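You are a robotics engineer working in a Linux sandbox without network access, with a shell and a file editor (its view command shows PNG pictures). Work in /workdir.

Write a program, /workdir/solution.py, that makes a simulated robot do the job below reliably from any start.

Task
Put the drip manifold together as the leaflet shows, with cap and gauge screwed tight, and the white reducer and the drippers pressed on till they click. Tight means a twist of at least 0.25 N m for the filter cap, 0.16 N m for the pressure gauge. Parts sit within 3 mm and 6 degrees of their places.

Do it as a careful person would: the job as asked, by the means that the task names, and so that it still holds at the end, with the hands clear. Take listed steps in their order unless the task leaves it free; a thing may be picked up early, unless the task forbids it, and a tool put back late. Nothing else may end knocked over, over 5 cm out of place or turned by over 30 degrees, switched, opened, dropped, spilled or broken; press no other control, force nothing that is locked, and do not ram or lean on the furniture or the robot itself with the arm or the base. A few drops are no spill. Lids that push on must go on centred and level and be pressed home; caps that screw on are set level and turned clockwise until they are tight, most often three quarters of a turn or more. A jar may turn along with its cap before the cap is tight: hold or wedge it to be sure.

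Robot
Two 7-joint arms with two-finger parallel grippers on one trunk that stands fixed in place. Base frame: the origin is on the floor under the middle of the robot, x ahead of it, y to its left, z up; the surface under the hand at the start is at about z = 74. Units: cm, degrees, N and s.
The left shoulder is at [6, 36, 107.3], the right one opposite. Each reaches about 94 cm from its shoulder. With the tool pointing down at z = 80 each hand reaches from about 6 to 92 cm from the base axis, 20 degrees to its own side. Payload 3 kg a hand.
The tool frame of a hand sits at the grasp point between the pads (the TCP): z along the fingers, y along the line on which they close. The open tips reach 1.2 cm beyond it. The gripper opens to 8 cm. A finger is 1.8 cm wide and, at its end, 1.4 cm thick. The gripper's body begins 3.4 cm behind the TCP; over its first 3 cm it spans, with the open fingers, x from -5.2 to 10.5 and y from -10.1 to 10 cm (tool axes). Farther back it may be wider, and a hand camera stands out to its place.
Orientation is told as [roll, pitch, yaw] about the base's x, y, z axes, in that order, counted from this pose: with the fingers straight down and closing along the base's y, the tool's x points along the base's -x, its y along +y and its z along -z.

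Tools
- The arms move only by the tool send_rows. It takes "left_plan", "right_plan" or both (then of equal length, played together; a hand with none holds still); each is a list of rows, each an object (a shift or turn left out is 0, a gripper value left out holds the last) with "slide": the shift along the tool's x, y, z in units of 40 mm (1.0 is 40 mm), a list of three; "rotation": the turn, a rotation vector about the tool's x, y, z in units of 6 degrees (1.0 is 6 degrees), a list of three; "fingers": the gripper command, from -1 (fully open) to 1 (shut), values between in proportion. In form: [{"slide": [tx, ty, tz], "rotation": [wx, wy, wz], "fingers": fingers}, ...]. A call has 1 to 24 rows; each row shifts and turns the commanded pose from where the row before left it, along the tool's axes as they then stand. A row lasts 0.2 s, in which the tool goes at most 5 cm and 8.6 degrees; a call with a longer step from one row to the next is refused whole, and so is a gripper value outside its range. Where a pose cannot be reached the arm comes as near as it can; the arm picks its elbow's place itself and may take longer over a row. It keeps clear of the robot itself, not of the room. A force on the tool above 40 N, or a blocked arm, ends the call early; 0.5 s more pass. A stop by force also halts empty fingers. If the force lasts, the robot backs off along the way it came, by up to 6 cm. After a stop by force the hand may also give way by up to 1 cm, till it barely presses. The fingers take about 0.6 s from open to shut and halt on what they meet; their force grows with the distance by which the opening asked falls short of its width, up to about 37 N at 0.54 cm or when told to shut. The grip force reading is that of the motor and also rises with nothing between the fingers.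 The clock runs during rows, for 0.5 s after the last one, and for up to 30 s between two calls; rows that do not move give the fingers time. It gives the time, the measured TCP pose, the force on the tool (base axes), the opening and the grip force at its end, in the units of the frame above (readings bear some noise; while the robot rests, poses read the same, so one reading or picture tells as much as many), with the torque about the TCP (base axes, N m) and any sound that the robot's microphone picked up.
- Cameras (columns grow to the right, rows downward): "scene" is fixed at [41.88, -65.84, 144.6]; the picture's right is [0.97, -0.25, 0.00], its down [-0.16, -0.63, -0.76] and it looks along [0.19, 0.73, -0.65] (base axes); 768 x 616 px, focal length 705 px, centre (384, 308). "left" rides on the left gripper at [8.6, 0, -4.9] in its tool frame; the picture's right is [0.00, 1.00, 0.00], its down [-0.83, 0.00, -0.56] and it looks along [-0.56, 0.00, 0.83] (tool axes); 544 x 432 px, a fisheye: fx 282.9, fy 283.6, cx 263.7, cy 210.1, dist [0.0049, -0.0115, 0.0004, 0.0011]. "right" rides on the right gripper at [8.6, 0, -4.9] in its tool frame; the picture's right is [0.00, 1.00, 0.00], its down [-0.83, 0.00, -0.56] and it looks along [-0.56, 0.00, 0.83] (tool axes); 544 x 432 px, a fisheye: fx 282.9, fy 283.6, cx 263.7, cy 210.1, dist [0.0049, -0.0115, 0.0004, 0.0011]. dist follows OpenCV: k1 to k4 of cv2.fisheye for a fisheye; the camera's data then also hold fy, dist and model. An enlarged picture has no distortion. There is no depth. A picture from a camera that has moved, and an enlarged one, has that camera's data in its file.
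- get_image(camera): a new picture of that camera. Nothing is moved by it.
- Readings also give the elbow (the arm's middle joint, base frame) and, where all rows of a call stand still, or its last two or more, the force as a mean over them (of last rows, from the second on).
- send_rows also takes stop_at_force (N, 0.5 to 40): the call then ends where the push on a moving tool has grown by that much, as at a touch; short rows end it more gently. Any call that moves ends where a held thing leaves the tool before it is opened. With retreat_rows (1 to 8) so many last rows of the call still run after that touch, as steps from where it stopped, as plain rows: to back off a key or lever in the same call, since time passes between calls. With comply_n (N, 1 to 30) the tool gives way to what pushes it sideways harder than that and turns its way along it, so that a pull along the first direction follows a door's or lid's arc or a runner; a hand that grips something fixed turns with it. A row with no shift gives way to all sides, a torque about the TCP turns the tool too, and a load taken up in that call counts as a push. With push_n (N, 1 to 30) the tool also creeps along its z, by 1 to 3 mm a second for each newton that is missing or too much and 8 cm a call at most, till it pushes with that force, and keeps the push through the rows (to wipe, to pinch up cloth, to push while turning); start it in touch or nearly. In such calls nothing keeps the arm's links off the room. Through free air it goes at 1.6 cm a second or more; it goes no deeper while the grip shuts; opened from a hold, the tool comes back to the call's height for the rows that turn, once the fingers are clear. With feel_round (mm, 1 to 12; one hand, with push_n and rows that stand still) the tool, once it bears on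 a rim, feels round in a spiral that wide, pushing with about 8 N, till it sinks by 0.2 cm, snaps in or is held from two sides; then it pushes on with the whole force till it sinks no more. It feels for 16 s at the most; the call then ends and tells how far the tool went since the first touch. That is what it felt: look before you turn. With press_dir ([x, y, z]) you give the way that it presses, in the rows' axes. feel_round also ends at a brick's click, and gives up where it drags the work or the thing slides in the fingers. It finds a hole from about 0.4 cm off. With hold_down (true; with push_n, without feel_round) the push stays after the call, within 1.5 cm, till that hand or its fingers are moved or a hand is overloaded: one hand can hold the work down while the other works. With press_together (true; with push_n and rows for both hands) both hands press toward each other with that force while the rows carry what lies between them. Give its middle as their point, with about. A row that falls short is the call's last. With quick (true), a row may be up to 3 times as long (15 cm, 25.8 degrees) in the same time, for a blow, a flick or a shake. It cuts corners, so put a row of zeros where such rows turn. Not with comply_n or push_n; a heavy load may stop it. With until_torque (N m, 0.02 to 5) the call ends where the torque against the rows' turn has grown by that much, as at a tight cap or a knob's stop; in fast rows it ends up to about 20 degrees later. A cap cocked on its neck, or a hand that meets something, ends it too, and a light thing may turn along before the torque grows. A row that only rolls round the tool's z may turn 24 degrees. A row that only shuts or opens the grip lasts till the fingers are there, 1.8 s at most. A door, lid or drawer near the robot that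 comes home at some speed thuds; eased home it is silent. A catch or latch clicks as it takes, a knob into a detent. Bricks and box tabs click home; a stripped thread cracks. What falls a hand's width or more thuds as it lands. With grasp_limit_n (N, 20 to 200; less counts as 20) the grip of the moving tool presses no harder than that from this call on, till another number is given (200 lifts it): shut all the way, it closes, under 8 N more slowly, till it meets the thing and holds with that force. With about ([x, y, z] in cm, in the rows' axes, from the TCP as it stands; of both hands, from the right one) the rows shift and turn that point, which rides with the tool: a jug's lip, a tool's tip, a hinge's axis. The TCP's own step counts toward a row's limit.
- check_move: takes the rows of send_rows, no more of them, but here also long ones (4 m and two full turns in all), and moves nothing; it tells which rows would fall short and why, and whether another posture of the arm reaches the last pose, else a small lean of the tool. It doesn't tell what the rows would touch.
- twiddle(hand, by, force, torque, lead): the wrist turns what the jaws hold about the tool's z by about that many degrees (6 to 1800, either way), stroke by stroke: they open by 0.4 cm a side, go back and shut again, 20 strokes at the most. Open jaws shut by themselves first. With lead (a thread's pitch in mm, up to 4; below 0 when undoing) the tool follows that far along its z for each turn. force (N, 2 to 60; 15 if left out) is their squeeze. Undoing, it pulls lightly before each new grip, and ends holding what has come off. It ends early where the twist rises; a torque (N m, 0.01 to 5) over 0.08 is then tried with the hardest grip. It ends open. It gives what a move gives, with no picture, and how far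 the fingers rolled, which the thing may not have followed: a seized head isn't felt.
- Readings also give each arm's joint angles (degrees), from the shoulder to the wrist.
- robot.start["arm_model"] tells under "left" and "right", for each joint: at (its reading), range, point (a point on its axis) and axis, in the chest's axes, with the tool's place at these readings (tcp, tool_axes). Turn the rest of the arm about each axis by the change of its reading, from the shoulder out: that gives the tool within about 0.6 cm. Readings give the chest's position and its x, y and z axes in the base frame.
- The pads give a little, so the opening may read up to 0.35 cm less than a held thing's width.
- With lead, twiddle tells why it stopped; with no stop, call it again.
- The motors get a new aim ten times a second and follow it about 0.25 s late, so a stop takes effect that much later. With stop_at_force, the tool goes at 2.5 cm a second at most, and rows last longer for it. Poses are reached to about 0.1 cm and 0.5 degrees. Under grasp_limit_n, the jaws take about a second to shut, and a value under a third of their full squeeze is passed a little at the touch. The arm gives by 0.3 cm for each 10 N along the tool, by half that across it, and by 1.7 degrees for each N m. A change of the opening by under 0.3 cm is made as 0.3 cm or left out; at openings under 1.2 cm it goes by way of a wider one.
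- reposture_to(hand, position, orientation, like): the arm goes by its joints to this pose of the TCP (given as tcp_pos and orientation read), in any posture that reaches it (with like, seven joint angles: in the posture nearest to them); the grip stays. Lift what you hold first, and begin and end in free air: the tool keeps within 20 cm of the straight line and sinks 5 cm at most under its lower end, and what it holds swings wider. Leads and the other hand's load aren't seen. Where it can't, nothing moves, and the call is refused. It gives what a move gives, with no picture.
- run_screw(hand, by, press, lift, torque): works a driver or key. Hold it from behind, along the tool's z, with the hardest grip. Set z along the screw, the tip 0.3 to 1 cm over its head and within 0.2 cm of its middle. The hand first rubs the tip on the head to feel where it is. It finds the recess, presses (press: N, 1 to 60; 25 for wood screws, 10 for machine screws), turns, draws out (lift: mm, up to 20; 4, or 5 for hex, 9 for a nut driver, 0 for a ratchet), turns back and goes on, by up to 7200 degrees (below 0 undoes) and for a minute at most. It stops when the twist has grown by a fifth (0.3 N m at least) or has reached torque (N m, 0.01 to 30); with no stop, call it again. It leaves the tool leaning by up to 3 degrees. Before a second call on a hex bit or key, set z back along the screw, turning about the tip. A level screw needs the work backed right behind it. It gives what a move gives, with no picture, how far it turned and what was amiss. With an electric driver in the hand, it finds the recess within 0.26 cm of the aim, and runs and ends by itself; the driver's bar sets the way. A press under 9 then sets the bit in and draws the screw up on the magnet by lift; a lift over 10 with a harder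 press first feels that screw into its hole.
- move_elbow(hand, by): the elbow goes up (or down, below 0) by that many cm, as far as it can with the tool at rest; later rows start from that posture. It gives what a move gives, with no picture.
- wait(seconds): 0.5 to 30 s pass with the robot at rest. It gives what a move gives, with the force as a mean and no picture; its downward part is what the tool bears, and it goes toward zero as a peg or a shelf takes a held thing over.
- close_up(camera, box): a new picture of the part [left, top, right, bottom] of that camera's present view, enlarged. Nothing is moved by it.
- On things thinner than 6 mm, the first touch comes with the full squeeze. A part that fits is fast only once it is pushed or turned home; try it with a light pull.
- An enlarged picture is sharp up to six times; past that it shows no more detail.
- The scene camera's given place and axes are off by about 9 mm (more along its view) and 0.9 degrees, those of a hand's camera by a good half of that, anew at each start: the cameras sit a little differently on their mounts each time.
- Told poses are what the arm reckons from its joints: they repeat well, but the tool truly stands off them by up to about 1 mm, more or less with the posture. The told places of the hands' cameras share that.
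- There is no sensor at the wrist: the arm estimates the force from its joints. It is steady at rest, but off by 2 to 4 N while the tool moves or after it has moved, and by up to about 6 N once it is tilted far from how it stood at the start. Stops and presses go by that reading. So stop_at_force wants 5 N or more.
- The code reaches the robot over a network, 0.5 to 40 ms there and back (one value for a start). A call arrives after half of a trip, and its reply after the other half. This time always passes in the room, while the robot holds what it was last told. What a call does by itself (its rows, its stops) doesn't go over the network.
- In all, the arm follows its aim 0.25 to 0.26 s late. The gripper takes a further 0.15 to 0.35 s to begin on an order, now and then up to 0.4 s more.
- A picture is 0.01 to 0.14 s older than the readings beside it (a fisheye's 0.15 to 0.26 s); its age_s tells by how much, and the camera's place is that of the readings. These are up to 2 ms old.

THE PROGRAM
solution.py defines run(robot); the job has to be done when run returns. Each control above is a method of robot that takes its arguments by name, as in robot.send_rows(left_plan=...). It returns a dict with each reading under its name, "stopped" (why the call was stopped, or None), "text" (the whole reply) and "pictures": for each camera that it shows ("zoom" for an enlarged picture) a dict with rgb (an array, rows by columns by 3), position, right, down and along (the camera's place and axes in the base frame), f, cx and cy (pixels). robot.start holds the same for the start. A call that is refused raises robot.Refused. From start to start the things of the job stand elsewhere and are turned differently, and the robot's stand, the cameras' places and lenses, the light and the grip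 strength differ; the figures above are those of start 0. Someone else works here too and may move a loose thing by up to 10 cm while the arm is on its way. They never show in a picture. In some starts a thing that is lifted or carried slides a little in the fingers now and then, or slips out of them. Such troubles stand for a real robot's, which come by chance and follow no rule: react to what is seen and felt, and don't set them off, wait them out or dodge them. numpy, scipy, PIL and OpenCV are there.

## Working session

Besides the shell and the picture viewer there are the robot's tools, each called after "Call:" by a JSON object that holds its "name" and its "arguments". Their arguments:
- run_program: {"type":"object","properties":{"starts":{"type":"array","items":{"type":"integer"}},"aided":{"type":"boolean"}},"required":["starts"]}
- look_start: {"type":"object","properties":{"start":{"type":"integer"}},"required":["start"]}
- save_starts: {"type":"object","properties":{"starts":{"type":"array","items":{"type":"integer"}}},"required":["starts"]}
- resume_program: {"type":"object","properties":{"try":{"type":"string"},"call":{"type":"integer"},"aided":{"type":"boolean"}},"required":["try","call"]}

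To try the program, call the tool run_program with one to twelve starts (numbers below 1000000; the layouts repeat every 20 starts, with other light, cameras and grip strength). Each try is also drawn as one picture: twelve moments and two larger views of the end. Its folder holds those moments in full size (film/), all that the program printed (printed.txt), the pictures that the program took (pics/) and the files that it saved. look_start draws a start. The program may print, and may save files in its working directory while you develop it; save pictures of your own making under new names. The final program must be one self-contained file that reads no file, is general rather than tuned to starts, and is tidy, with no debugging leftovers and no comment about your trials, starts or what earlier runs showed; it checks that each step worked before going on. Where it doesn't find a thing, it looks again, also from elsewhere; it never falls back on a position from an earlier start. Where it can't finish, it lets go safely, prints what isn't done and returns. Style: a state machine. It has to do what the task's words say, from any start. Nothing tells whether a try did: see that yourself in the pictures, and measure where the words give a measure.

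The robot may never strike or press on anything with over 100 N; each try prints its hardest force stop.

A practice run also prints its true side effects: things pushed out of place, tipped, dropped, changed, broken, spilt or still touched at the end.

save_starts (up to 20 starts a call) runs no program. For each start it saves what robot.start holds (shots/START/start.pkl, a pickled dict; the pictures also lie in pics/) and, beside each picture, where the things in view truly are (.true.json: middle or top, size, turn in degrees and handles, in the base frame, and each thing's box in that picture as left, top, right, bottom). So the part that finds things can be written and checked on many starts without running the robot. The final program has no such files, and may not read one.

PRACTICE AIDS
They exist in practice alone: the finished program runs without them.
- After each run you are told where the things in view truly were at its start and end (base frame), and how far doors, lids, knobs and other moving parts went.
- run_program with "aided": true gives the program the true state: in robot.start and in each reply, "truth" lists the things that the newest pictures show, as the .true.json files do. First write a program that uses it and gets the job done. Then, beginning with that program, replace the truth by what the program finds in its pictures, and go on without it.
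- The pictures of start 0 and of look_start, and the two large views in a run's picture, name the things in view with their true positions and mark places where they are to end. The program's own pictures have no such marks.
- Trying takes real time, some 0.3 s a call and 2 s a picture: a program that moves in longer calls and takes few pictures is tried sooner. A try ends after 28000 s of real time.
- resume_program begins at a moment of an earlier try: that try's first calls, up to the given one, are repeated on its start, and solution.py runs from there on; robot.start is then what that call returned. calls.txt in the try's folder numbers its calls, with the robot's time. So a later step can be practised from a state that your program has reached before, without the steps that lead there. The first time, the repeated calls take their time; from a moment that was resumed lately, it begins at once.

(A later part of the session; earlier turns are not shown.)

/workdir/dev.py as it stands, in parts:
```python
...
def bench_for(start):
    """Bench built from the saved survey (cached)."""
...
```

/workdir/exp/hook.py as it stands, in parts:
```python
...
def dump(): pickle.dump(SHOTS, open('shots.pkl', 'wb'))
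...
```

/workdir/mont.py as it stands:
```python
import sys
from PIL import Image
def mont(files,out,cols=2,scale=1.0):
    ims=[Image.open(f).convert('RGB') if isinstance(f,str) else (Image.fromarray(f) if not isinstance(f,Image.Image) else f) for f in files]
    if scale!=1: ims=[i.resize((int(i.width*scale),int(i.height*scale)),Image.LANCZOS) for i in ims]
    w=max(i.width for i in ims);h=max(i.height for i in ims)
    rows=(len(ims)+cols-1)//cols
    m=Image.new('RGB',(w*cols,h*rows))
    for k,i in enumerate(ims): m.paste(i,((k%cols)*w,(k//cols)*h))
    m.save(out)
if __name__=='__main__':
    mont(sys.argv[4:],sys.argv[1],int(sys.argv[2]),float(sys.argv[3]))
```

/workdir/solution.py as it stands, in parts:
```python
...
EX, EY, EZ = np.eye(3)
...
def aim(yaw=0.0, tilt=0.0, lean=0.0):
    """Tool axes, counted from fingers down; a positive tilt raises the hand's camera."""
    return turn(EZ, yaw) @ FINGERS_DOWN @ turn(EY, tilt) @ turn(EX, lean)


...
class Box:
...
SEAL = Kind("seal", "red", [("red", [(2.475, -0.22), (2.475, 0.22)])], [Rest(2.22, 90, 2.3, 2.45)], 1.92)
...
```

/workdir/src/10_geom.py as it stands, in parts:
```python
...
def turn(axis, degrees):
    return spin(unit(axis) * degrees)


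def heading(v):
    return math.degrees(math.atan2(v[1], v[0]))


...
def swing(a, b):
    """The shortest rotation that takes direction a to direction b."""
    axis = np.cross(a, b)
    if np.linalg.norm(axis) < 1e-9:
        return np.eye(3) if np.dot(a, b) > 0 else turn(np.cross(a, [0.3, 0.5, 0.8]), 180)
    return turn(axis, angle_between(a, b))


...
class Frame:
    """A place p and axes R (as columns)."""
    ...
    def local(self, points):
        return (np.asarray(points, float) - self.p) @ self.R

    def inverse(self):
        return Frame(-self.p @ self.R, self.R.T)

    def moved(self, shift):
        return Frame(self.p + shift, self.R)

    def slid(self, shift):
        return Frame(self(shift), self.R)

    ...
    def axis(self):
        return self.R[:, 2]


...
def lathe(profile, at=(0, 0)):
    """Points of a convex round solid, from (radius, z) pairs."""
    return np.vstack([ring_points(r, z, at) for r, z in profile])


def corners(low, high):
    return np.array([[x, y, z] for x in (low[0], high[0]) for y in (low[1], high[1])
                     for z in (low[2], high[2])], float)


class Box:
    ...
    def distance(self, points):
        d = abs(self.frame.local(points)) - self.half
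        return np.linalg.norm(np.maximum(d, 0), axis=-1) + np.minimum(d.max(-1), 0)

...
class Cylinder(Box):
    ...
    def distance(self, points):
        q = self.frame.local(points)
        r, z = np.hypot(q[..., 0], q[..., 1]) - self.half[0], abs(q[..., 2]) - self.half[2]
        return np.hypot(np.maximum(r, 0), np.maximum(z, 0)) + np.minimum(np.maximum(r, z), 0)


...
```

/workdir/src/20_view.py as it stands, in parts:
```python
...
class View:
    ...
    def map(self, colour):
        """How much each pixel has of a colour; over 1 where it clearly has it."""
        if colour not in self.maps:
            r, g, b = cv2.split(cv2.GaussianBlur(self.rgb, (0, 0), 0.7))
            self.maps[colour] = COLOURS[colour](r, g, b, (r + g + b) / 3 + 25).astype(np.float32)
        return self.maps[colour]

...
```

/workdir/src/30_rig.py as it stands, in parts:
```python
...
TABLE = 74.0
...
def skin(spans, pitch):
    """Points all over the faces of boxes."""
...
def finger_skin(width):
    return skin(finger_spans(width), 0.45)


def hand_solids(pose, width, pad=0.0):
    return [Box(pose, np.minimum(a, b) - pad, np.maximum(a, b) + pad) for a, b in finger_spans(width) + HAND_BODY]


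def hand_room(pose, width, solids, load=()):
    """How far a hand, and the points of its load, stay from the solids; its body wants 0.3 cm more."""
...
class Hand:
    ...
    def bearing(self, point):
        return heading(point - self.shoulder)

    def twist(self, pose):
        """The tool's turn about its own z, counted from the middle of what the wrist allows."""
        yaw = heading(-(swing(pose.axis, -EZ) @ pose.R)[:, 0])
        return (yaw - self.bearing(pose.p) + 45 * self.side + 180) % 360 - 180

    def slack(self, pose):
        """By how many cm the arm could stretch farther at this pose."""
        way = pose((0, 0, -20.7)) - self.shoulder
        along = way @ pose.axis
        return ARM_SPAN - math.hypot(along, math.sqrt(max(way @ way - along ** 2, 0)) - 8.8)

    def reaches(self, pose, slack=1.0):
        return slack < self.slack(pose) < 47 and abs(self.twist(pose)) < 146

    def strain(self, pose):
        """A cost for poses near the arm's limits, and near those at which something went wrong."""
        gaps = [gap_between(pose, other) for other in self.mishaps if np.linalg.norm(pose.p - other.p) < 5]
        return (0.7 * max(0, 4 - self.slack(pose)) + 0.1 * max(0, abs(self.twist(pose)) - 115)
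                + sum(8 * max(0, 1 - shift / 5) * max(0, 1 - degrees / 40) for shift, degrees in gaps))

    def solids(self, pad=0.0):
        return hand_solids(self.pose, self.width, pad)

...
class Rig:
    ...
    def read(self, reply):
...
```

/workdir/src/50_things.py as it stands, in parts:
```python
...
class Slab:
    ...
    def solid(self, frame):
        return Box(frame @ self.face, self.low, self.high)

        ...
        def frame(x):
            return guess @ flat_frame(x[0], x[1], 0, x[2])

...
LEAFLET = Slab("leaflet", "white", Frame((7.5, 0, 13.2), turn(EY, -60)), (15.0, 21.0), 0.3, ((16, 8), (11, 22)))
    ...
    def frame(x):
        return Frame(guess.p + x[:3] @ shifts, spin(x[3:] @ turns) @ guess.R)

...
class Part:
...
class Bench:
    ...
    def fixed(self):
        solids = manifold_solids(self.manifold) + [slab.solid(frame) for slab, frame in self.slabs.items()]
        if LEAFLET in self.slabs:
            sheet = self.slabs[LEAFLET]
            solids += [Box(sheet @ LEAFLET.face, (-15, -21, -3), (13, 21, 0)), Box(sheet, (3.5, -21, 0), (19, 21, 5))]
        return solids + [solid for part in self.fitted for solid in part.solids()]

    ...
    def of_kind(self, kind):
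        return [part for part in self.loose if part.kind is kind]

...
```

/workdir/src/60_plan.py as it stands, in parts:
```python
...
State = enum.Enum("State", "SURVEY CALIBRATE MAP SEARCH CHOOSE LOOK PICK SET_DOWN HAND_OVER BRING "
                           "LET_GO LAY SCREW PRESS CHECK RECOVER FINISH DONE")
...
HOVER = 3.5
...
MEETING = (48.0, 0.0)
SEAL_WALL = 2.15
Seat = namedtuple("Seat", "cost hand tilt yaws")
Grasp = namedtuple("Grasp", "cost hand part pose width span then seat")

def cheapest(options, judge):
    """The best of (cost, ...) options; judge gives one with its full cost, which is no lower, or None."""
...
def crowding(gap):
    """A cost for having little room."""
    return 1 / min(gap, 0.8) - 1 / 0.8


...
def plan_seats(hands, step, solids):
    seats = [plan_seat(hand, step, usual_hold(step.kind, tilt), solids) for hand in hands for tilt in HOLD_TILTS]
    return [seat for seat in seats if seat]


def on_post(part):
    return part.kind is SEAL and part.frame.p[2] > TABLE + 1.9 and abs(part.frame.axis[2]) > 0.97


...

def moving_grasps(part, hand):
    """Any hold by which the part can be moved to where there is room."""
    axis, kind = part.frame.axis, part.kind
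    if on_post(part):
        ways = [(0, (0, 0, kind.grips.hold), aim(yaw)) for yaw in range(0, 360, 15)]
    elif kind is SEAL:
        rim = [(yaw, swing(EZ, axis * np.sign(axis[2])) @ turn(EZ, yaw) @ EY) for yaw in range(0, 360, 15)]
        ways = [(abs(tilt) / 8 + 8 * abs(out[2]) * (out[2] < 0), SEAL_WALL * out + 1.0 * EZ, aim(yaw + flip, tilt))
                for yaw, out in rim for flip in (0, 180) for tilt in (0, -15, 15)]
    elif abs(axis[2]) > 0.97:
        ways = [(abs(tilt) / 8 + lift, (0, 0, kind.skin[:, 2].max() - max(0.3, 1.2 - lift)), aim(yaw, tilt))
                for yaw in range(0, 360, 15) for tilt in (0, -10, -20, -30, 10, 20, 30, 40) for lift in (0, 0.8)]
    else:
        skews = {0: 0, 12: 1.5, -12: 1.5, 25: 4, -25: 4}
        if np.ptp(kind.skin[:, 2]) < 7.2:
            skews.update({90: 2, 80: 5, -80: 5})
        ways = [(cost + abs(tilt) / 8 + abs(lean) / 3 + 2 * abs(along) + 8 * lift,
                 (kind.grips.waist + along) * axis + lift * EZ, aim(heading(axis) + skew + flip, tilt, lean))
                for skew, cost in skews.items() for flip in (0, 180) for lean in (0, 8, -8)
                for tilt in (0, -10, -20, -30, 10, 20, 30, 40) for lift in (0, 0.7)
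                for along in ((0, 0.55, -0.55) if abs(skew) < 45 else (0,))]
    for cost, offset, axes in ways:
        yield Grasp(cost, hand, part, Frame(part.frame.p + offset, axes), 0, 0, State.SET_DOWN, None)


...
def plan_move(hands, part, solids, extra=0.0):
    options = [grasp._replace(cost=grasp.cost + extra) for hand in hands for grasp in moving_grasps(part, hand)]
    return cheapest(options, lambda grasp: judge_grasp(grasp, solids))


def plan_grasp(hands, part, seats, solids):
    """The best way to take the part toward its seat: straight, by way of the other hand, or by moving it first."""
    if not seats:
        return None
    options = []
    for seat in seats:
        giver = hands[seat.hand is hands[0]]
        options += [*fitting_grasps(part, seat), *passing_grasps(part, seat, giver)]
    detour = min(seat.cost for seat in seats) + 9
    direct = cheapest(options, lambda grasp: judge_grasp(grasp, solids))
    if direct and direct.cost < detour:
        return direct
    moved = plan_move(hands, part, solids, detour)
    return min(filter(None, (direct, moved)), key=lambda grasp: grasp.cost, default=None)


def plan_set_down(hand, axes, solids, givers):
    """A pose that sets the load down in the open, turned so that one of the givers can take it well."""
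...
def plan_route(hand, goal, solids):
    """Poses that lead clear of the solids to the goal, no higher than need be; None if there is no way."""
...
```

```bash
cd /workdir && cat > t13.py <<'EOF'
from dev import *
import time
def desc(g):
    R=g.pose.R; yaw=heading(-(swing(g.pose.axis,-EZ)@R)[:,0]); tl=math.degrees(math.asin(R[2,0]))
    return '%s%s(c%.0f t%d w%.1f)'%(g.then.name[0],g.hand.name[0],g.cost,round(tl),g.width)
for s in map(int,sys.argv[1:]):
    t=time.time(); b,H=bench_for(s); line=[]
    for step in STEPS:
        txt=step.kind.name[:3]+':'
        if not b.of_kind(step.kind): line.append(txt+'MISSING'); continue
        for it in range(4):
            seats=plan_seats(H,step,b.solids())
            if not seats: txt+='NOSEAT'; break
            gs=[plan_grasp(H,p,seats,b.solids(p)) for p in b.of_kind(step.kind)]
            if not all(gs): txt+='(one none)'
            gs=[g for g in gs if g]
            if not gs: txt+='NOGRASP'; b.loose.remove(b.of_kind(step.kind)[0]); break
            g=min(gs,key=lambda g:g.cost); txt+=desc(g); h=g.hand
            b.loose.remove(g.part)
            if g.then is State.SET_DOWN:
                h.load,h.held,h.width=g.part,g.pose.inverse()@g.part.frame,g.span; h.pose=h.order=g.pose.moved(HOVER*EZ)
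                best=min(seats,key=lambda s:s.cost)
                givers=[H[x.hand is H[0]] for x in seats if x.cost<best.cost+4] if abs(g.part.frame.axis[2])<0.9 else [x.hand for x in seats if x.cost<best.cost+4]
                p=plan_set_down(h,g.pose.R,b.solids(),set(givers))
                if not p: txt+='NOSPOT'; break
                r=plan_route(h,p.moved(2.5*EZ),b.solids())
                if not r: txt+='NOROUTE'
                b.loose.append(Part(step.kind,p@h.held)); h.load=None; h.width=8; h.pose=h.order=h.park
                continue
            st=g.seat; txt+='>%s t%d c%.0f'%(st.hand.name[0],round(st.tilt),st.cost)+(' n%d'%len(st.yaws) if len(st.yaws)>1 else '')
            break
        b.fitted.append(Part(step.kind,Frame(b.manifold(step.place)))); line.append(txt)
    print(s,' | '.join(line),round(time.time()-t),flush=True)
EOF
(python3 t13.py 0 1 2 3 4 5 6 7 8 9 > v/a.txt 2>&1 & python3 t13.py 10 11 12 13 14 15 16 17 18 19 > v/b.txt 2>&1; wait); cat v/a.txt v/b.txt
```

```text
0 fil:Bl(c1 t0 w4.7)>l t0 c1 | sea:Sl(c9 t0 w7.0)Bl(c0 t0 w1.6)>l t0 c0 | cap:Bl(c2 t-1 w7.0)>l t0 c2 n29 | gau:Bl(c4 t0 w6.2)>l t0 c4 n10 | red:Sl(c9 t0 w4.8)Hr(c0 t0 w5.2)>l t0 c0 | red:Hr(c2 t0 w2.8)>l t0 c1 | red:Hl(c2 t0 w2.8)>r t0 c1 | gre:(one none)Sr(c28 t0 w3.0)(one none)Hr(c6 t0 w2.8)>l t-8 c4 | gre:(one none)NOGRASP | yel:(one none)Hr(c7 t0 w1.6)>l t0 c2 | yel:(one none)NOGRASP 105
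1 fil:Bl(c1 t0 w4.7)>l t0 c1 | sea:Sl(c9 t0 w7.0)Bl(c0 t0 w1.6)>l t0 c0 | cap:Bl(c2 t0 w7.0)>l t0 c2 n29 | gau:Bl(c4 t0 w6.2)>l t0 c4 n11 | red:Sl(c9 t0 w4.8)Hr(c0 t0 w5.2)>l t0 c0 | red:(one none)Hl(c3 t0 w2.8)>r t0 c2 | red:(one none)NOGRASP | gre:Sr(c13 t0 w4.2)Hl(c2 t0 w2.8)>r t0 c1 | gre:Sr(c17 t0 w5.9)Hr(c2 t0 w2.8)>l t0 c1 | yel:Sr(c10 t0 w4.0)Hr(c2 t0 w2.8)>l t0 c1 | yel:Sl(c11 t0 w4.0)Hl(c2 t0 w2.8)>r t0 c1 68
2 fil:Bl(c1 t0 w4.7)>l t0 c1 | sea:Sl(c9 t0 w7.0)Bl(c0 t0 w1.6)>l t0 c0 | cap:Bl(c2 t0 w7.0)>l t0 c2 n29 | gau:MISSING | red:Hr(c0 t0 w5.2)>l t0 c0 | red:(one none)Hl(c12 t0 w2.8)>r t0 c2 | red:(one none)NOGRASP | gre:Sl(c13 t0 w5.9)Hl(c3 t0 w2.8)>r t0 c2 | gre:Sr(c16 t0 w2.8)Hl(c3 t0 w2.8)>r t0 c2 | yel:Sr(c11 t0 w4.0)Hl(c3 t0 w2.8)>r t0 c2 | yel:Sr(c11 t0 w4.0)Hl(c3 t0 w2.8)>r t0 c2 52
3 fil:Bl(c1 t0 w4.7)>l t0 c1 | sea:Sl(c9 t0 w7.0)Bl(c0 t0 w1.6)>l t0 c0 | cap:Bl(c2 t0 w7.0)>l t0 c2 n29 | gau:Bl(c5 t0 w6.2)>l t0 c5 n10 | red:Sl(c12 t10 w4.8)Hr(c0 t0 w5.2)>l t0 c0 | red:Hl(c5 t0 w2.8)>r t0 c2 | red:Sr(c16 t-10 w5.9)Hl(c3 t0 w2.8)>r t0 c2 | gre:Sr(c11 t0 w4.0)Hl(c3 t0 w2.8)>r t0 c2 | gre:Sr(c16 t0 w5.9)Hl(c5 t0 w2.8)>r t0 c2 | yel:Sr(c11 t0 w4.0)Hl(c3 t0 w2.8)>r t0 c2 | yel:Sr(c21 t40 w4.3)Hl(c3 t0 w2.8)>r t0 c2 25
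4 fil:Bl(c4 t-8 w4.7)>l t-8 c4 | sea:Sl(c9 t0 w7.0)Bl(c0 t0 w1.6)>l t0 c0 | cap:Bl(c2 t-1 w7.0)>l t0 c2 n29 | gau:Bl(c3 t0 w6.2)>l t0 c3 n11 | red:Sl(c9 t0 w4.8)Hr(c0 t0 w5.2)>l t0 c0 | red:Hr(c4 t0 w2.8)>l t0 c3 | red:Sl(c17 t-10 w5.9)Hl(c2 t0 w2.8)>r t0 c1 | gre:Hl(c2 t0 w2.8)>r t0 c1 | gre:Sr(c11 t0 w4.0)Hr(c2 t0 w2.8)>l t0 c1 | yel:Hr(c6 t0 w2.8)>l t-8 c4 | yel:Sr(c11 t0 w4.0)Hr(c4 t0 w2.8)>l t0 c3 22
5 fil:Bl(c3 t-1 w4.7)>l t0 c3 | sea:Sl(c10 t0 w7.0)Bl(c1 t0 w1.6)>l t0 c1 | cap:Bl(c3 t-1 w7.0)>l t0 c3 n28 | gau:Br(c11 t-16 w6.2)>r t-16 c11 n5 | red:Sl(c15 t-10 w8.0)Hr(c0 t0 w5.2)>l t0 c0 | red:Hl(c7 t0 w2.8)>r t-8 c5 | red:Hl(c2 t0 w2.8)>r t0 c1 | gre:(one none)Hl(c4 t0 w2.8)>r t0 c3 | gre:(one none)NOGRASP | yel:Sr(c13 t0 w4.0)Hl(c6 t0 w2.8)>r t-8 c4 | yel:Sr(c18 t0 w2.7)Hl(c2 t0 w2.8)>r t0 c1 28
6 fil:Bl(c1 t0 w4.7)>l t0 c1 | sea:Sl(c9 t0 w7.0)Bl(c0 t0 w1.6)>l t0 c0 | cap:Bl(c2 t0 w7.0)>l t0 c2 n29 | gau:Bl(c3 t0 w6.2)>l t0 c3 n11 | red:Sl(c9 t0 w4.8)Hr(c0 t0 w5.2)>l t0 c0 | red:Hr(c4 t0 w2.8)>l t0 c3 | red:Hl(c2 t0 w2.8)>r t0 c1 | gre:Hl(c2 t0 w2.8)>r t0 c1 | gre:Sl(c12 t0 w5.9)Hr(c2 t0 w2.8)>l t0 c1 | yel:Hr(c6 t0 w2.8)>l t-8 c4 | yel:Sr(c12 t0 w3.3)Hl(c2 t0 w2.8)>r t0 c1 14
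7 fil:Bl(c1 t0 w4.7)>l t0 c1 | sea:Sl(c9 t0 w7.0)Bl(c0 t0 w1.6)>l t0 c0 | cap:Bl(c7 t-16 w7.0)>l t-16 c6 n29 | gau:Bl(c3 t0 w6.2)>l t0 c3 n11 | red:Hl(c1 t0 w5.2)>r t0 c0 | red:(one none)Hl(c3 t0 w2.8)>r t0 c2 | red:(one none)NOGRASP | gre:Sr(c12 t0 w4.0)Hl(c3 t0 w2.8)>r t0 c2 | gre:Sr(c14 t0 w3.5)Hr(c2 t0 w2.8)>l t0 c1 | yel:Sr(c13 t0 w4.3)Hl(c3 t0 w2.8)>r t0 c2 | yel:Sr(c30 t-10 w5.9)Hl(c4 t0 w2.8)>r t0 c2 112
8 fil:Br(c1 t0 w4.7)>r t0 c1 | sea:Sl(c9 t0 w7.0)Bl(c0 t0 w1.6)>l t0 c0 | cap:Bl(c2 t0 w7.0)>l t0 c2 n29 | gau:Br(c3 t0 w6.2)>r t0 c3 n11 | red:Hl(c1 t0 w5.2)>r t0 c0 | red:Sr(c10 t0 w4.0)Hl(c2 t0 w2.8)>r t0 c1 | red:Sr(c12 t0 w5.9)Hr(c7 t0 w2.8)>l t-8 c5 | gre:Hl(c2 t0 w2.8)>r t0 c1 | gre:Sr(c17 t0 w4.8)Hr(c4 t0 w2.8)>l t0 c3 | yel:Sr(c12 t0 w4.3)Hl(c2 t0 w2.8)>r t0 c1 | yel:Sr(c25 t20 w3.3)Hl(c3 t0 w3.7)>r t0 c1 58
9 fil:Br(c1 t0 w4.7)>r t0 c1 | sea:Sl(c9 t0 w7.0)Br(c0 t0 w1.6)>r t0 c0 | cap:Bl(c6 t-8 w7.0)>l t-8 c4 n21 | gau:Br(c4 t0 w6.2)>r t0 c4 n10 | red:Hl(c2 t0 w5.2)>r t0 c1 | red:Sr(c11 t0 w3.3)Hl(c2 t0 w2.8)>r t0 c1 | red:Sr(c12 t0 w4.3)Hl(c2 t0 w2.8)>r t0 c1 | gre:(one none)Sr(c15 t-10 w5.9)(one none)Hl(c3 t0 w2.8)>r t0 c2 | gre:(one none)NOGRASP | yel:Sr(c10 t0 w4.0)Hl(c2 t0 w2.8)>r t0 c1 | yel:Sr(c11 t0 w4.0)Hl(c3 t0 w2.8)>r t0 c2 32
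10 fil:Bl(c1 t0 w4.7)>l t0 c1 | sea:Sl(c9 t0 w7.0)Bl(c0 t0 w1.6)>l t0 c0 | cap:Bl(c2 t0 w7.0)>l t0 c2 n29 | gau:Bl(c4 t0 w6.2)>l t0 c4 n11 | red:Sl(c9 t0 w4.8)Hr(c0 t0 w5.2)>l t0 c0 | red:Hr(c2 t0 w2.8)>l t0 c1 | red:Sl(c10 t0 w4.0)Hl(c2 t0 w2.8)>r t0 c1 | gre:Hr(c2 t0 w2.8)>l t0 c1 | gre:Sr(c32 t0 w5.9)Hl(c2 t0 w2.8)>r t0 c1 | yel:Hr(c3 t0 w2.8)>l t0 c1 | yel:Sr(c14 t-10 w4.7)Hr(c2 t0 w2.8)>l t0 c1 46
11 fil:Bl(c1 t1 w4.7)>l t0 c1 | sea:Sl(c9 t0 w7.0)Bl(c0 t0 w1.6)>l t0 c0 | cap:Bl(c2 t0 w7.0)>l t0 c2 n29 | gau:Bl(c3 t0 w6.2)>l t0 c3 n10 | red:Hl(c3 t0 w5.2)>r t-8 c2 | red:Hl(c2 t0 w2.8)>r t0 c1 | red:Hr(c2 t0 w2.8)>l t0 c1 | gre:Hr(c7 t0 w2.8)>l t-8 c5 | gre:Sr(c12 t10 w4.0)Hr(c2 t0 w2.8)>l t0 c1 | yel:(one none)Hr(c4 t0 w2.8)>l t0 c3 | yel:(one none)NOGRASP 58
12 fil:Br(c1 t0 w4.7)>r t0 c1 | sea:Sl(c9 t0 w7.0)Bl(c0 t0 w1.6)>l t0 c0 | cap:Bl(c3 t0 w7.0)>l t0 c2 n29 | gau:Bl(c3 t0 w6.2)>l t0 c3 n10 | red:Hl(c5 t0 w5.2)>r t-8 c2 | red:Sr(c13 t0 w3.1)Hr(c2 t0 w2.8)>l t0 c1 | red:Sl(c14 t-20 w4.3)Hr(c2 t0 w2.8)>l t0 c1 | gre:Hl(c2 t0 w2.8)>r t0 c1 | gre:Hr(c2 t0 w2.8)>l t0 c1 | yel:Hl(c2 t0 w2.8)>r t0 c1 | yel:Hr(c4 t0 w2.8)>l t0 c2 23
13 fil:Bl(c1 t0 w4.7)>l t0 c1 | sea:Sl(c9 t0 w7.0)Bl(c0 t0 w1.6)>l t0 c0 | cap:Bl(c2 t0 w7.0)>l t0 c2 n29 | gau:Bl(c3 t0 w6.2)>l t0 c3 n10 | red:Hl(c3 t0 w5.2)>r t-8 c2 | red:(one none)Sl(c12 t0 w5.9)(one none)Hr(c2 t0 w2.8)>l t0 c1 | red:(one none)NOGRASP | gre:Hl(c2 t0 w2.8)>r t0 c1 | gre:Hr(c2 t0 w2.8)>l t0 c1 | yel:Hl(c2 t0 w2.8)>r t0 c1 | yel:Sr(c16 t-20 w5.9)Hr(c3 t0 w2.8)>l t0 c2 57
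14 fil:Bl(c1 t0 w4.7)>l t0 c1 | sea:Sl(c9 t0 w7.0)Bl(c0 t0 w1.6)>l t0 c0 | cap:Bl(c8 t-16 w7.0)>l t-16 c6 n29 | gau:Bl(c4 t0 w6.2)>l t0 c4 n10 | red:Sl(c9 t0 w4.8)Hr(c0 t0 w5.2)>l t0 c0 | red:Hr(c2 t0 w2.8)>l t0 c1 | red:Sl(c10 t0 w4.0)Hr(c2 t0 w2.8)>l t0 c1 | gre:Hl(c3 t0 w2.8)>r t0 c2 | gre:Hr(c2 t0 w2.8)>l t0 c1 | yel:Hl(c4 t0 w2.8)>r t0 c3 | yel:Sr(c15 t30 w4.0)Hr(c2 t0 w2.8)>l t0 c1 12
15 fil:Bl(c5 t-8 w4.7)>l t-8 c5 | sea:Sl(c11 t0 w7.0)Bl(c2 t0 w1.6)>l t0 c2 | cap:Bl(c6 t-8 w7.0)>l t-8 c6 n14 | gau:Br(c7 t-8 w6.2)>r t-8 c7 n8 | red:Sl(c10 t0 w4.8)Hr(c2 t0 w5.2)>l t0 c1 | red:(one none)Hl(c7 t0 w2.8)>r t-8 c5 | red:(one none)NOGRASP | gre:(one none)Sr(c11 t0 w4.0)(one none)Hl(c3 t0 w2.8)>r t0 c2 | gre:(one none)NOGRASP | yel:(one none)Sr(c12 t0 w4.0)(one none)Hl(c4 t0 w2.8)>r t0 c3 | yel:(one none)NOGRASP 54
16 fil:Bl(c1 t1 w4.7)>l t0 c1 | sea:Sl(c9 t0 w7.0)Bl(c0 t0 w1.6)>l t0 c0 | cap:Bl(c2 t0 w7.0)>l t0 c2 n29 | gau:Bl(c4 t0 w6.2)>l t0 c4 n11 | red:Sl(c9 t0 w4.8)Hr(c0 t0 w5.2)>l t0 c0 | red:Hr(c2 t0 w2.8)>l t0 c1 | red:Hr(c2 t0 w2.8)>l t0 c1 | gre:Hr(c2 t0 w2.8)>l t0 c1 | gre:Sr(c30 t0 w5.9)Hr(c2 t0 w2.8)>l t0 c1 | yel:Hr(c4 t0 w2.8)>l t0 c1 | yel:Sl(c13 t-10 w5.9)Hr(c2 t0 w2.8)>l t0 c1 50
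17 fil:Bl(c1 t0 w4.7)>l t0 c1 | sea:Sl(c9 t0 w7.0)Bl(c0 t0 w1.6)>l t0 c0 | cap:Bl(c2 t0 w7.0)>l t0 c2 n29 | gau:Bl(c4 t0 w6.2)>l t0 c4 n11 | red:Sl(c13 t0 w7.7)Hr(c0 t0 w5.2)>l t0 c0 | red:Hl(c3 t0 w2.8)>r t0 c2 | red:Sl(c32 t30 w5.9)Hr(c2 t0 w2.8)>l t0 c1 | gre:Hr(c2 t0 w2.8)>l t0 c1 | gre:Hl(c6 t0 w2.1)>r t0 c2 | yel:Hr(c2 t0 w2.8)>l t0 c1 | yel:Hr(c2 t0 w2.8)>l t0 c1 39
18 fil:Bl(c1 t0 w4.7)>l t0 c1 | sea:Sl(c9 t0 w7.0)Bl(c0 t0 w1.6)>l t0 c0 | cap:Bl(c2 t0 w7.0)>l t0 c2 n29 | gau:Br(c3 t0 w6.2)>r t0 c3 n11 | red:Hl(c1 t0 w5.2)>r t0 c0 | red:Hl(c2 t0 w2.8)>r t0 c1 | red:Sr(c12 t0 w4.0)Hl(c2 t0 w2.8)>r t0 c1 | gre:Hl(c2 t0 w2.8)>r t0 c1 | gre:Sr(c26 t10 w5.9)Hr(c2 t0 w2.8)>l t0 c1 | yel:Sr(c10 t0 w4.0)Hl(c2 t0 w2.8)>r t0 c1 | yel:Sl(c14 t20 w4.3)Hl(c2 t0 w2.8)>r t0 c1 49
19 fil:Bl(c1 t0 w4.7)>l t0 c1 | sea:Sl(c9 t0 w7.0)Bl(c0 t0 w1.6)>l t0 c0 | cap:Bl(c2 t0 w7.0)>l t0 c2 n29 | gau:Br(c4 t0 w6.2)>r t0 c4 n11 | red:Hl(c0 t0 w5.2)>r t0 c0 | red:Hl(c3 t0 w2.8)>r t0 c2 | red:Sl(c15 t-10 w5.9)Hl(c3 t0 w2.8)>r t0 c2 | gre:Sr(c11 t0 w4.0)Hl(c3 t0 w2.8)>r t0 c2 | gre:Sr(c29 t10 w4.2)Hl(c3 t0 w2.8)>r t0 c2 | yel:Sr(c11 t0 w4.0)Hl(c3 t0 w2.8)>r t0 c2 | yel:Sl(c11 t0 w4.0)Hl(c3 t0 w2.8)>r t0 c2 38
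```

```bash
cd /workdir && cat > t14.py <<'EOF'
from dev import *
import time
def diagram(b,part,size=420,span=26,grasp=None):
    im=np.full((size,size,3),235,np.uint8); c=part.frame.p; k=size/span
    def uv(P): P=np.atleast_2d(P); return np.c_[size/2-(P[:,1]-c[1])*k,size/2-(P[:,0]-c[0])*k]
    def hull(s,col,fill=True):
        P=s.frame(lathe([(s.half[0],-s.half[2]),(s.half[0],s.half[2])]) if isinstance(s,Cylinder) else corners(-s.half,s.half))
        h=cv2.convexHull(np.round(uv(P)*8).astype(np.int32))
        if fill: cv2.fillConvexPoly(im,h,col,cv2.LINE_AA,3)
        cv2.polylines(im,[h],True,(0,0,0) if fill else col,1,cv2.LINE_AA,3)
    for s in sorted(b.solids(part),key=lambda s:s.top): hull(s,[int(max(40,215-(s.top-74)*16))]*3 if s.top<90 else (255,255,255))
    for s in part.solids(): hull(s,(255,0,0))
    if grasp:
        for s in hand_solids(grasp.pose,grasp.width)[:-2]: hull(s,(0,0,255),False)
    return im
if __name__=='__main__':
  ims=[]
  for s in map(int,sys.argv[1:]):
    b,H=bench_for(s)
    for p in b.loose:
        if p.kind is SEAL: continue
        g=plan_move(H,p,b.solids(p))
        if not g or g.cost>7:
            im=diagram(b,p,grasp=g); sl=[max(h.slack(Frame(p.frame.p+(0,0,.35),aim(h.bearing(p.frame.p)))) for h in H)]
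            cv2.putText(im,'%d %s c%s slack %.1f'%(s,p.kind.name[:5],g and round(g.cost,1),sl[0]),(4,16),0,0.55,(200,0,200),2); ims.append(im)
  pickle.dump(ims,open('v/d%s.pkl'%sys.argv[1],'wb'))
EOF
(python3 t14.py 0 1 2 3 4 5 6 7 8 9 & python3 t14.py 10 11 12 13 14 15 16 17 18 19; wait); python3 -c "
from dev import *
ims=pickle.load(open('v/d0.pkl','rb'))+pickle.load(open('v/d10.pkl','rb')); print(len(ims)); mont(ims,'v/m.png',5,0.85)"
```

```text
23
```

View /workdir/v/m.png

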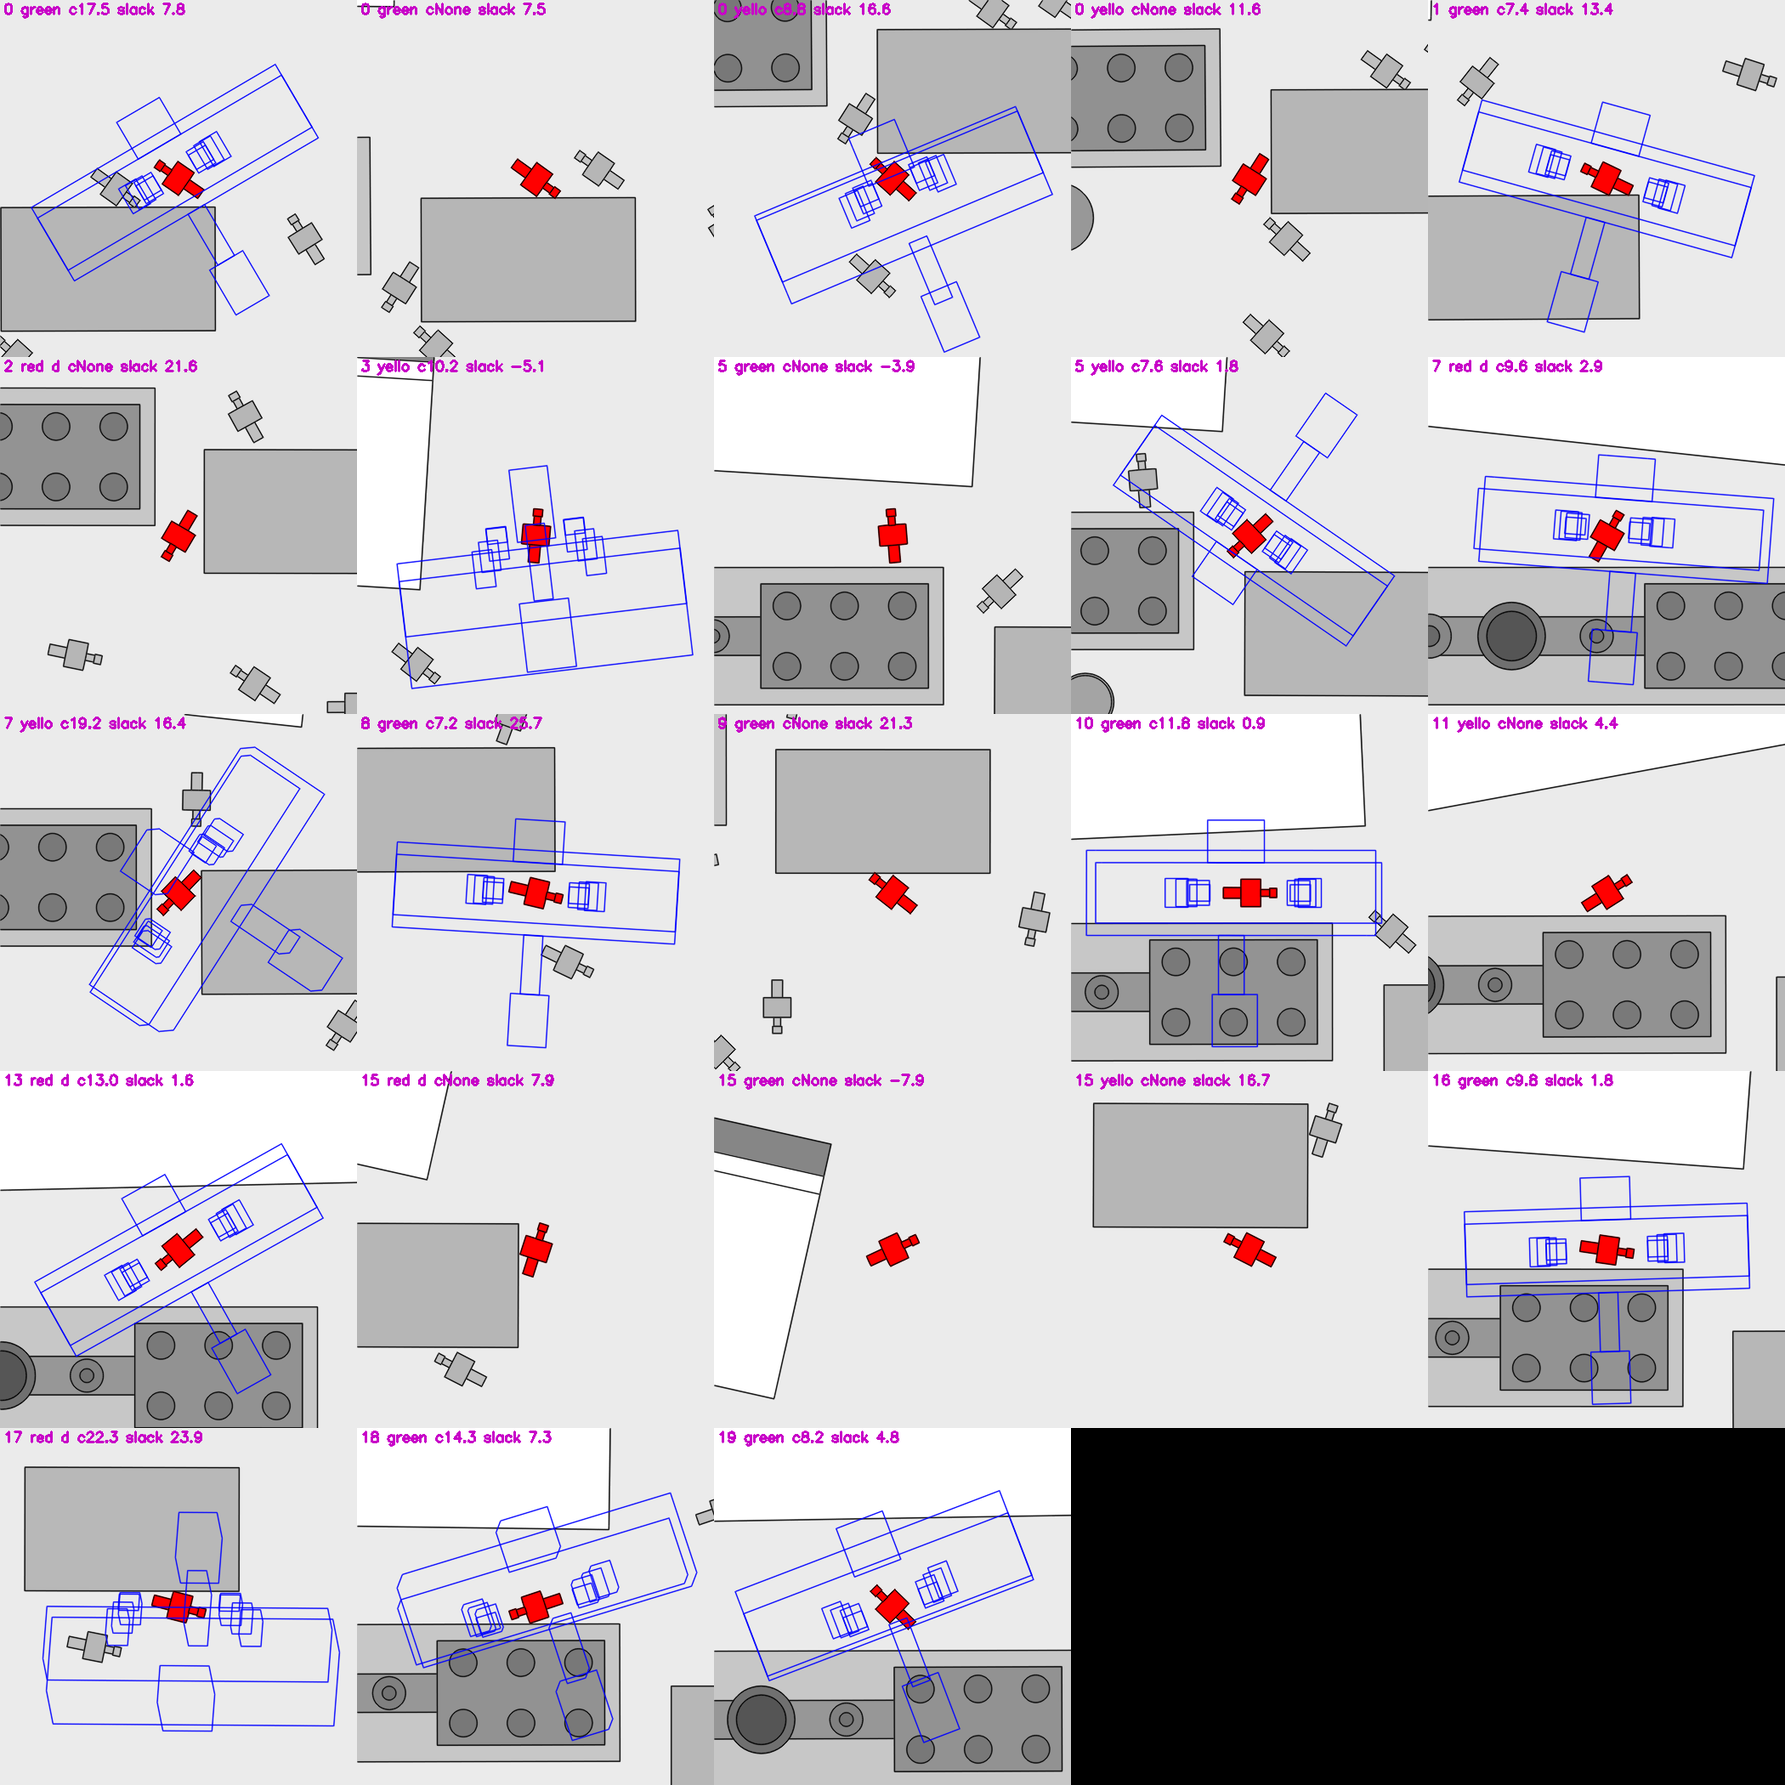

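```bash
cd /workdir && python3 - <<'EOF'
p='/workdir/src/60_plan.py'; s=open(p).read()
a=s.index('def moving_grasps'); b=s.index('def plan_grasp')
new='''def seal_grasps(part, hand):
    """To move the seal: across it while it is on its post, else by its wall."""
    up = swing(EZ, part.frame.axis * np.sign(part.frame.axis[2]))
    for yaw in range(0, 360, 15):
        out = up @ turn(EZ, yaw) @ EY
        ways = [(0, (0, 0, SEAL.grips.hold), aim(yaw))] if on_post(part) else [
            (abs(tilt) / 8 + 8 * max(0, -out[2]), SEAL_WALL * out + SEAL.grips.hold * EZ, aim(yaw + flip, tilt))
            for flip in (0, 180) for tilt in (0, -15, 15, -28)]
        for cost, offset, axes in ways:
            yield Grasp(cost, hand, part, Frame(part.frame.p + offset, axes), 0, 0, State.SET_DOWN, None)


def straddle(part, pose):
    """The pose shifted so that the part is midway between the fingers, and the part's width there."""
    q = pose.local(part.frame(part.kind.skin))
    between = q[(abs(q[:, 0]) < 0.95) & (q[:, 2] < 2.5), 1]
    if not len(between):
        return pose, 0.0
    return pose.slid((0, (between.max() + between.min()) / 2, 0)), np.ptp(between)


def off_ground(part, pose, width, clear):
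    """The pose drawn back till the fingertips clear what the part rests on."""
    ground = part.frame(part.kind.skin)[:, 2].min()
    ground = ground if ground > TABLE + 0.6 and not on_post(part) else TABLE
    back = max(0, ground + clear - pose(finger_skin(round(width, 1)))[:, 2].min()) / -pose.axis[2]
    return pose.slid((0, 0, -back))


def judge_grasp(grasp, solids):
    """The grasp with its opening and its full cost; None if it can't be made."""
    hand, part, pose = grasp.hand, grasp.part, grasp.pose
    if hand.overreach(pose) or hand.overreach(pose.moved(HOVER * EZ)):
        return None
    if part.kind is SEAL and not on_post(part):
        span, widths, clear = 0.6, (1.6, 1.25), 0.05
    else:
        (pose, span), clear, solids = straddle(part, pose), 0.14, solids + part.solids()
        widths = [width for width in span + np.array([2.0, 1.3, 0.85, 0.6]) if 1.2 < width < 8]
    judged = []
    for width in widths:
        raised = off_ground(part, pose, width, clear)
        gap = hand_room(raised, width, solids)
        if gap > 0.1:
            cost = grasp.cost + crowding(gap) + hand.strain(raised) - 0.05 * (width - widths[0])
            judged.append(grasp._replace(cost=cost, pose=raised, width=width, span=span))
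    return min(judged, key=lambda grasp: grasp.cost, default=None)


def free_grasp(hand, part, solids, x):
    """Any hold that serves to move the part; its cost is over IMPOSSIBLE if it can't be made.

    x holds the tool's yaw, tilt and lean, its shifts along its x, y and z, and the opening to spare.
    """
    yaw, tilt, lean, along, aside, back, spare = x
    kind, standing = part.kind, abs(part.frame.axis[2]) > 0.97
    ends = part.frame(np.outer([kind.skin[:, 2].min(), kind.skin[:, 2].max()], EZ))
    spot = ends[ends[:, 2].argmax()] - 0.8 * EZ if standing else part.frame((0, 0, kind.grips.waist))
    pose, span = straddle(part, Frame(spot + turn(EZ, yaw) @ (along, 0, 0), aim(yaw, tilt, lean)))
    width = max(span + spare + 2 * abs(aside), 1.25)
    pose = off_ground(part, pose.slid((0, aside, -abs(back))), min(width, 8), 0.14)
    axis = pose.local(np.linspace(*ends, 30))
    edge = abs(axis[:, 0]).min()
    depth = axis[abs(axis[:, 0]) < edge + 0.4, 2].min() + 0.6 * standing
    skew = math.degrees(math.asin(min(1, abs(part.frame.axis @ pose.R[:, 1]))))
    gap = hand_room(pose, min(width, 8), solids)
    cost = (np.interp(skew, (0, 25, 45, 65, 90), (0, 2.5, 5, 5, 2)) + abs(tilt) / 10 + abs(lean) / 4 + abs(along)
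            + 2 * abs(aside) + 6 * edge + 6 * max(0, depth - 0.5) + crowding(max(gap, 0.1)) + hand.strain(pose))
    excess = np.maximum(0, [4 * (0.1 - gap), 4 * (edge - 0.45), 4 * (depth - 1.15), width - 8, 0.3 - span,
                            hand.overreach(pose)]).sum()
    return Grasp(cost + (IMPOSSIBLE + 10 * excess) * (excess > 0), hand, part, pose, width, span, State.SET_DOWN, None)


def plan_move(hands, part, solids):
    """The best grasp by which to move the part, or None."""
    if part.kind is SEAL:
        return cheapest([grasp for hand in hands for grasp in seal_grasps(part, hand)],
                        lambda grasp: judge_grasp(grasp, solids))
    solids = [solid for solid in solids if solid.distance(part.frame.p) < 24] + part.solids()
    best = None
    for tilts, alongs, count in (((0,), (0,), 2), ((0, -14, -27, 14, 30), (0, 2, -2), 12)):
        seeds = [(free_grasp(hand, part, solids, x), x) for hand in hands
                 if hand.slack(Frame(part.frame.p, aim())) > -14
                 for yaw in heading(part.frame.axis) + np.arange(0, 360, 15) for tilt in tilts for along in alongs
                 for x in [np.array([yaw, tilt, 0, along, 0, 0, 1.2])]]
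        taken = []
        for grasp, x in sorted(seeds, key=lambda seed: seed[0].cost):
            if len(taken) < count and all(abs(x - other)[[0, 1, 3]] @ (1, 1, 10) > 25 for other in taken):
                taken.append(x)
                grasp = refine_grasp(grasp, x, solids)
                best = min(best or grasp, grasp, key=lambda grasp: grasp.cost)
        if best and best.cost < 4:
            break
    return best if best and best.cost < IMPOSSIBLE else None


def refine_grasp(grasp, x, solids):
    """Walk downhill from a free grasp, in random steps that shrink where they fail."""
    dice, size = np.random.default_rng(0), 1.0
    for _ in range(260):
        step = size * dice.normal(size=7) * (8, 6, 4, 0.4, 0.4, 0.2, 0.4) * (dice.random(7) < 0.5)
        other = free_grasp(grasp.hand, grasp.part, solids, x + step)
        if other.cost < grasp.cost:
            grasp, x, size = other, x + step, min(1.5, size * 1.5)
        else:
            size = max(0.15, size * 0.96)
        if grasp.cost < 0.5:
            break
    return grasp


'''
s=s[:a]+new+s[b:]
s=s.replace('''    moved = plan_move(hands, part, solids, detour)
    return min(filter(None, (direct, moved)), key=lambda grasp: grasp.cost, default=None)''','''    moved = plan_move(hands, part, solids)
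    moved = moved and moved._replace(cost=moved.cost + detour)
    return min(filter(None, (direct, moved)), key=lambda grasp: grasp.cost, default=None)''')
s=s.replace("SEAL_WALL = 2.15\n","SEAL_WALL = 2.15\nIMPOSSIBLE = 60.0\n")
open(p,'w').write(s)
p='/workdir/src/30_rig.py'; s=open(p).read()
s=s.replace('''    def reaches(self, pose, slack=1.0):
        return slack < self.slack(pose) < 47 and abs(self.twist(pose)) < 146
''','''    def overreach(self, pose, slack=0.8):
        """How far the pose lies outside of what the arm can do, on its own side of the other arm."""
        spare = self.slack(pose)
        return max(0, slack - spare, spare - 47, (abs(self.twist(pose)) - 146) / 10, -24 - self.side * pose.p[1])

    def reaches(self, pose, slack=0.8):
        return not self.overreach(pose, slack)
''',1)
open(p,'w').write(s)
p='/workdir/src/50_things.py'; s=open(p).read()
s=s.replace('''            sheet = self.slabs[LEAFLET]
            solids += [Box(sheet @ LEAFLET.face, (-15, -21, -3), (13, 21, 0)), Box(sheet, (3.5, -21, 0), (19, 21, 5))]
''','''            solids.append(Box(self.slabs[LEAFLET] @ LEAFLET.face, (-15, -21, -18), (15, 21, 0)))
''',1)
open(p,'w').write(s)
EOF
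sed -i 's/g=plan_move(H,p,b.solids(p))/t=time.time(); g=plan_move(H,p,b.solids(p)); t=time.time()-t/; s/g.cost>7:/g.cost>5.5:/; s/c%s slack %.1f.%(s,p.kind.name\[:5\],g and round(g.cost,1),sl\[0\])/c%s sl %.0f %.0fs'"'"'%(s,p.kind.name[:5],g and round(g.cost,1),sl[0],t)/' t14.py
time (python3 t14.py 0 1 2 3 4 5 6 7 8 9 & python3 t14.py 10 11 12 13 14 15 16 17 18 19; wait); python3 -c "
from dev import *
ims=pickle.load(open('v/d0.pkl','rb'))+pickle.load(open('v/d10.pkl','rb')); print(len(ims)); mont(ims,'v/m.png',5,0.8)"
```

```text
11
real	3m22.008s
user	5m31.289s
sys	0m0.209s
```

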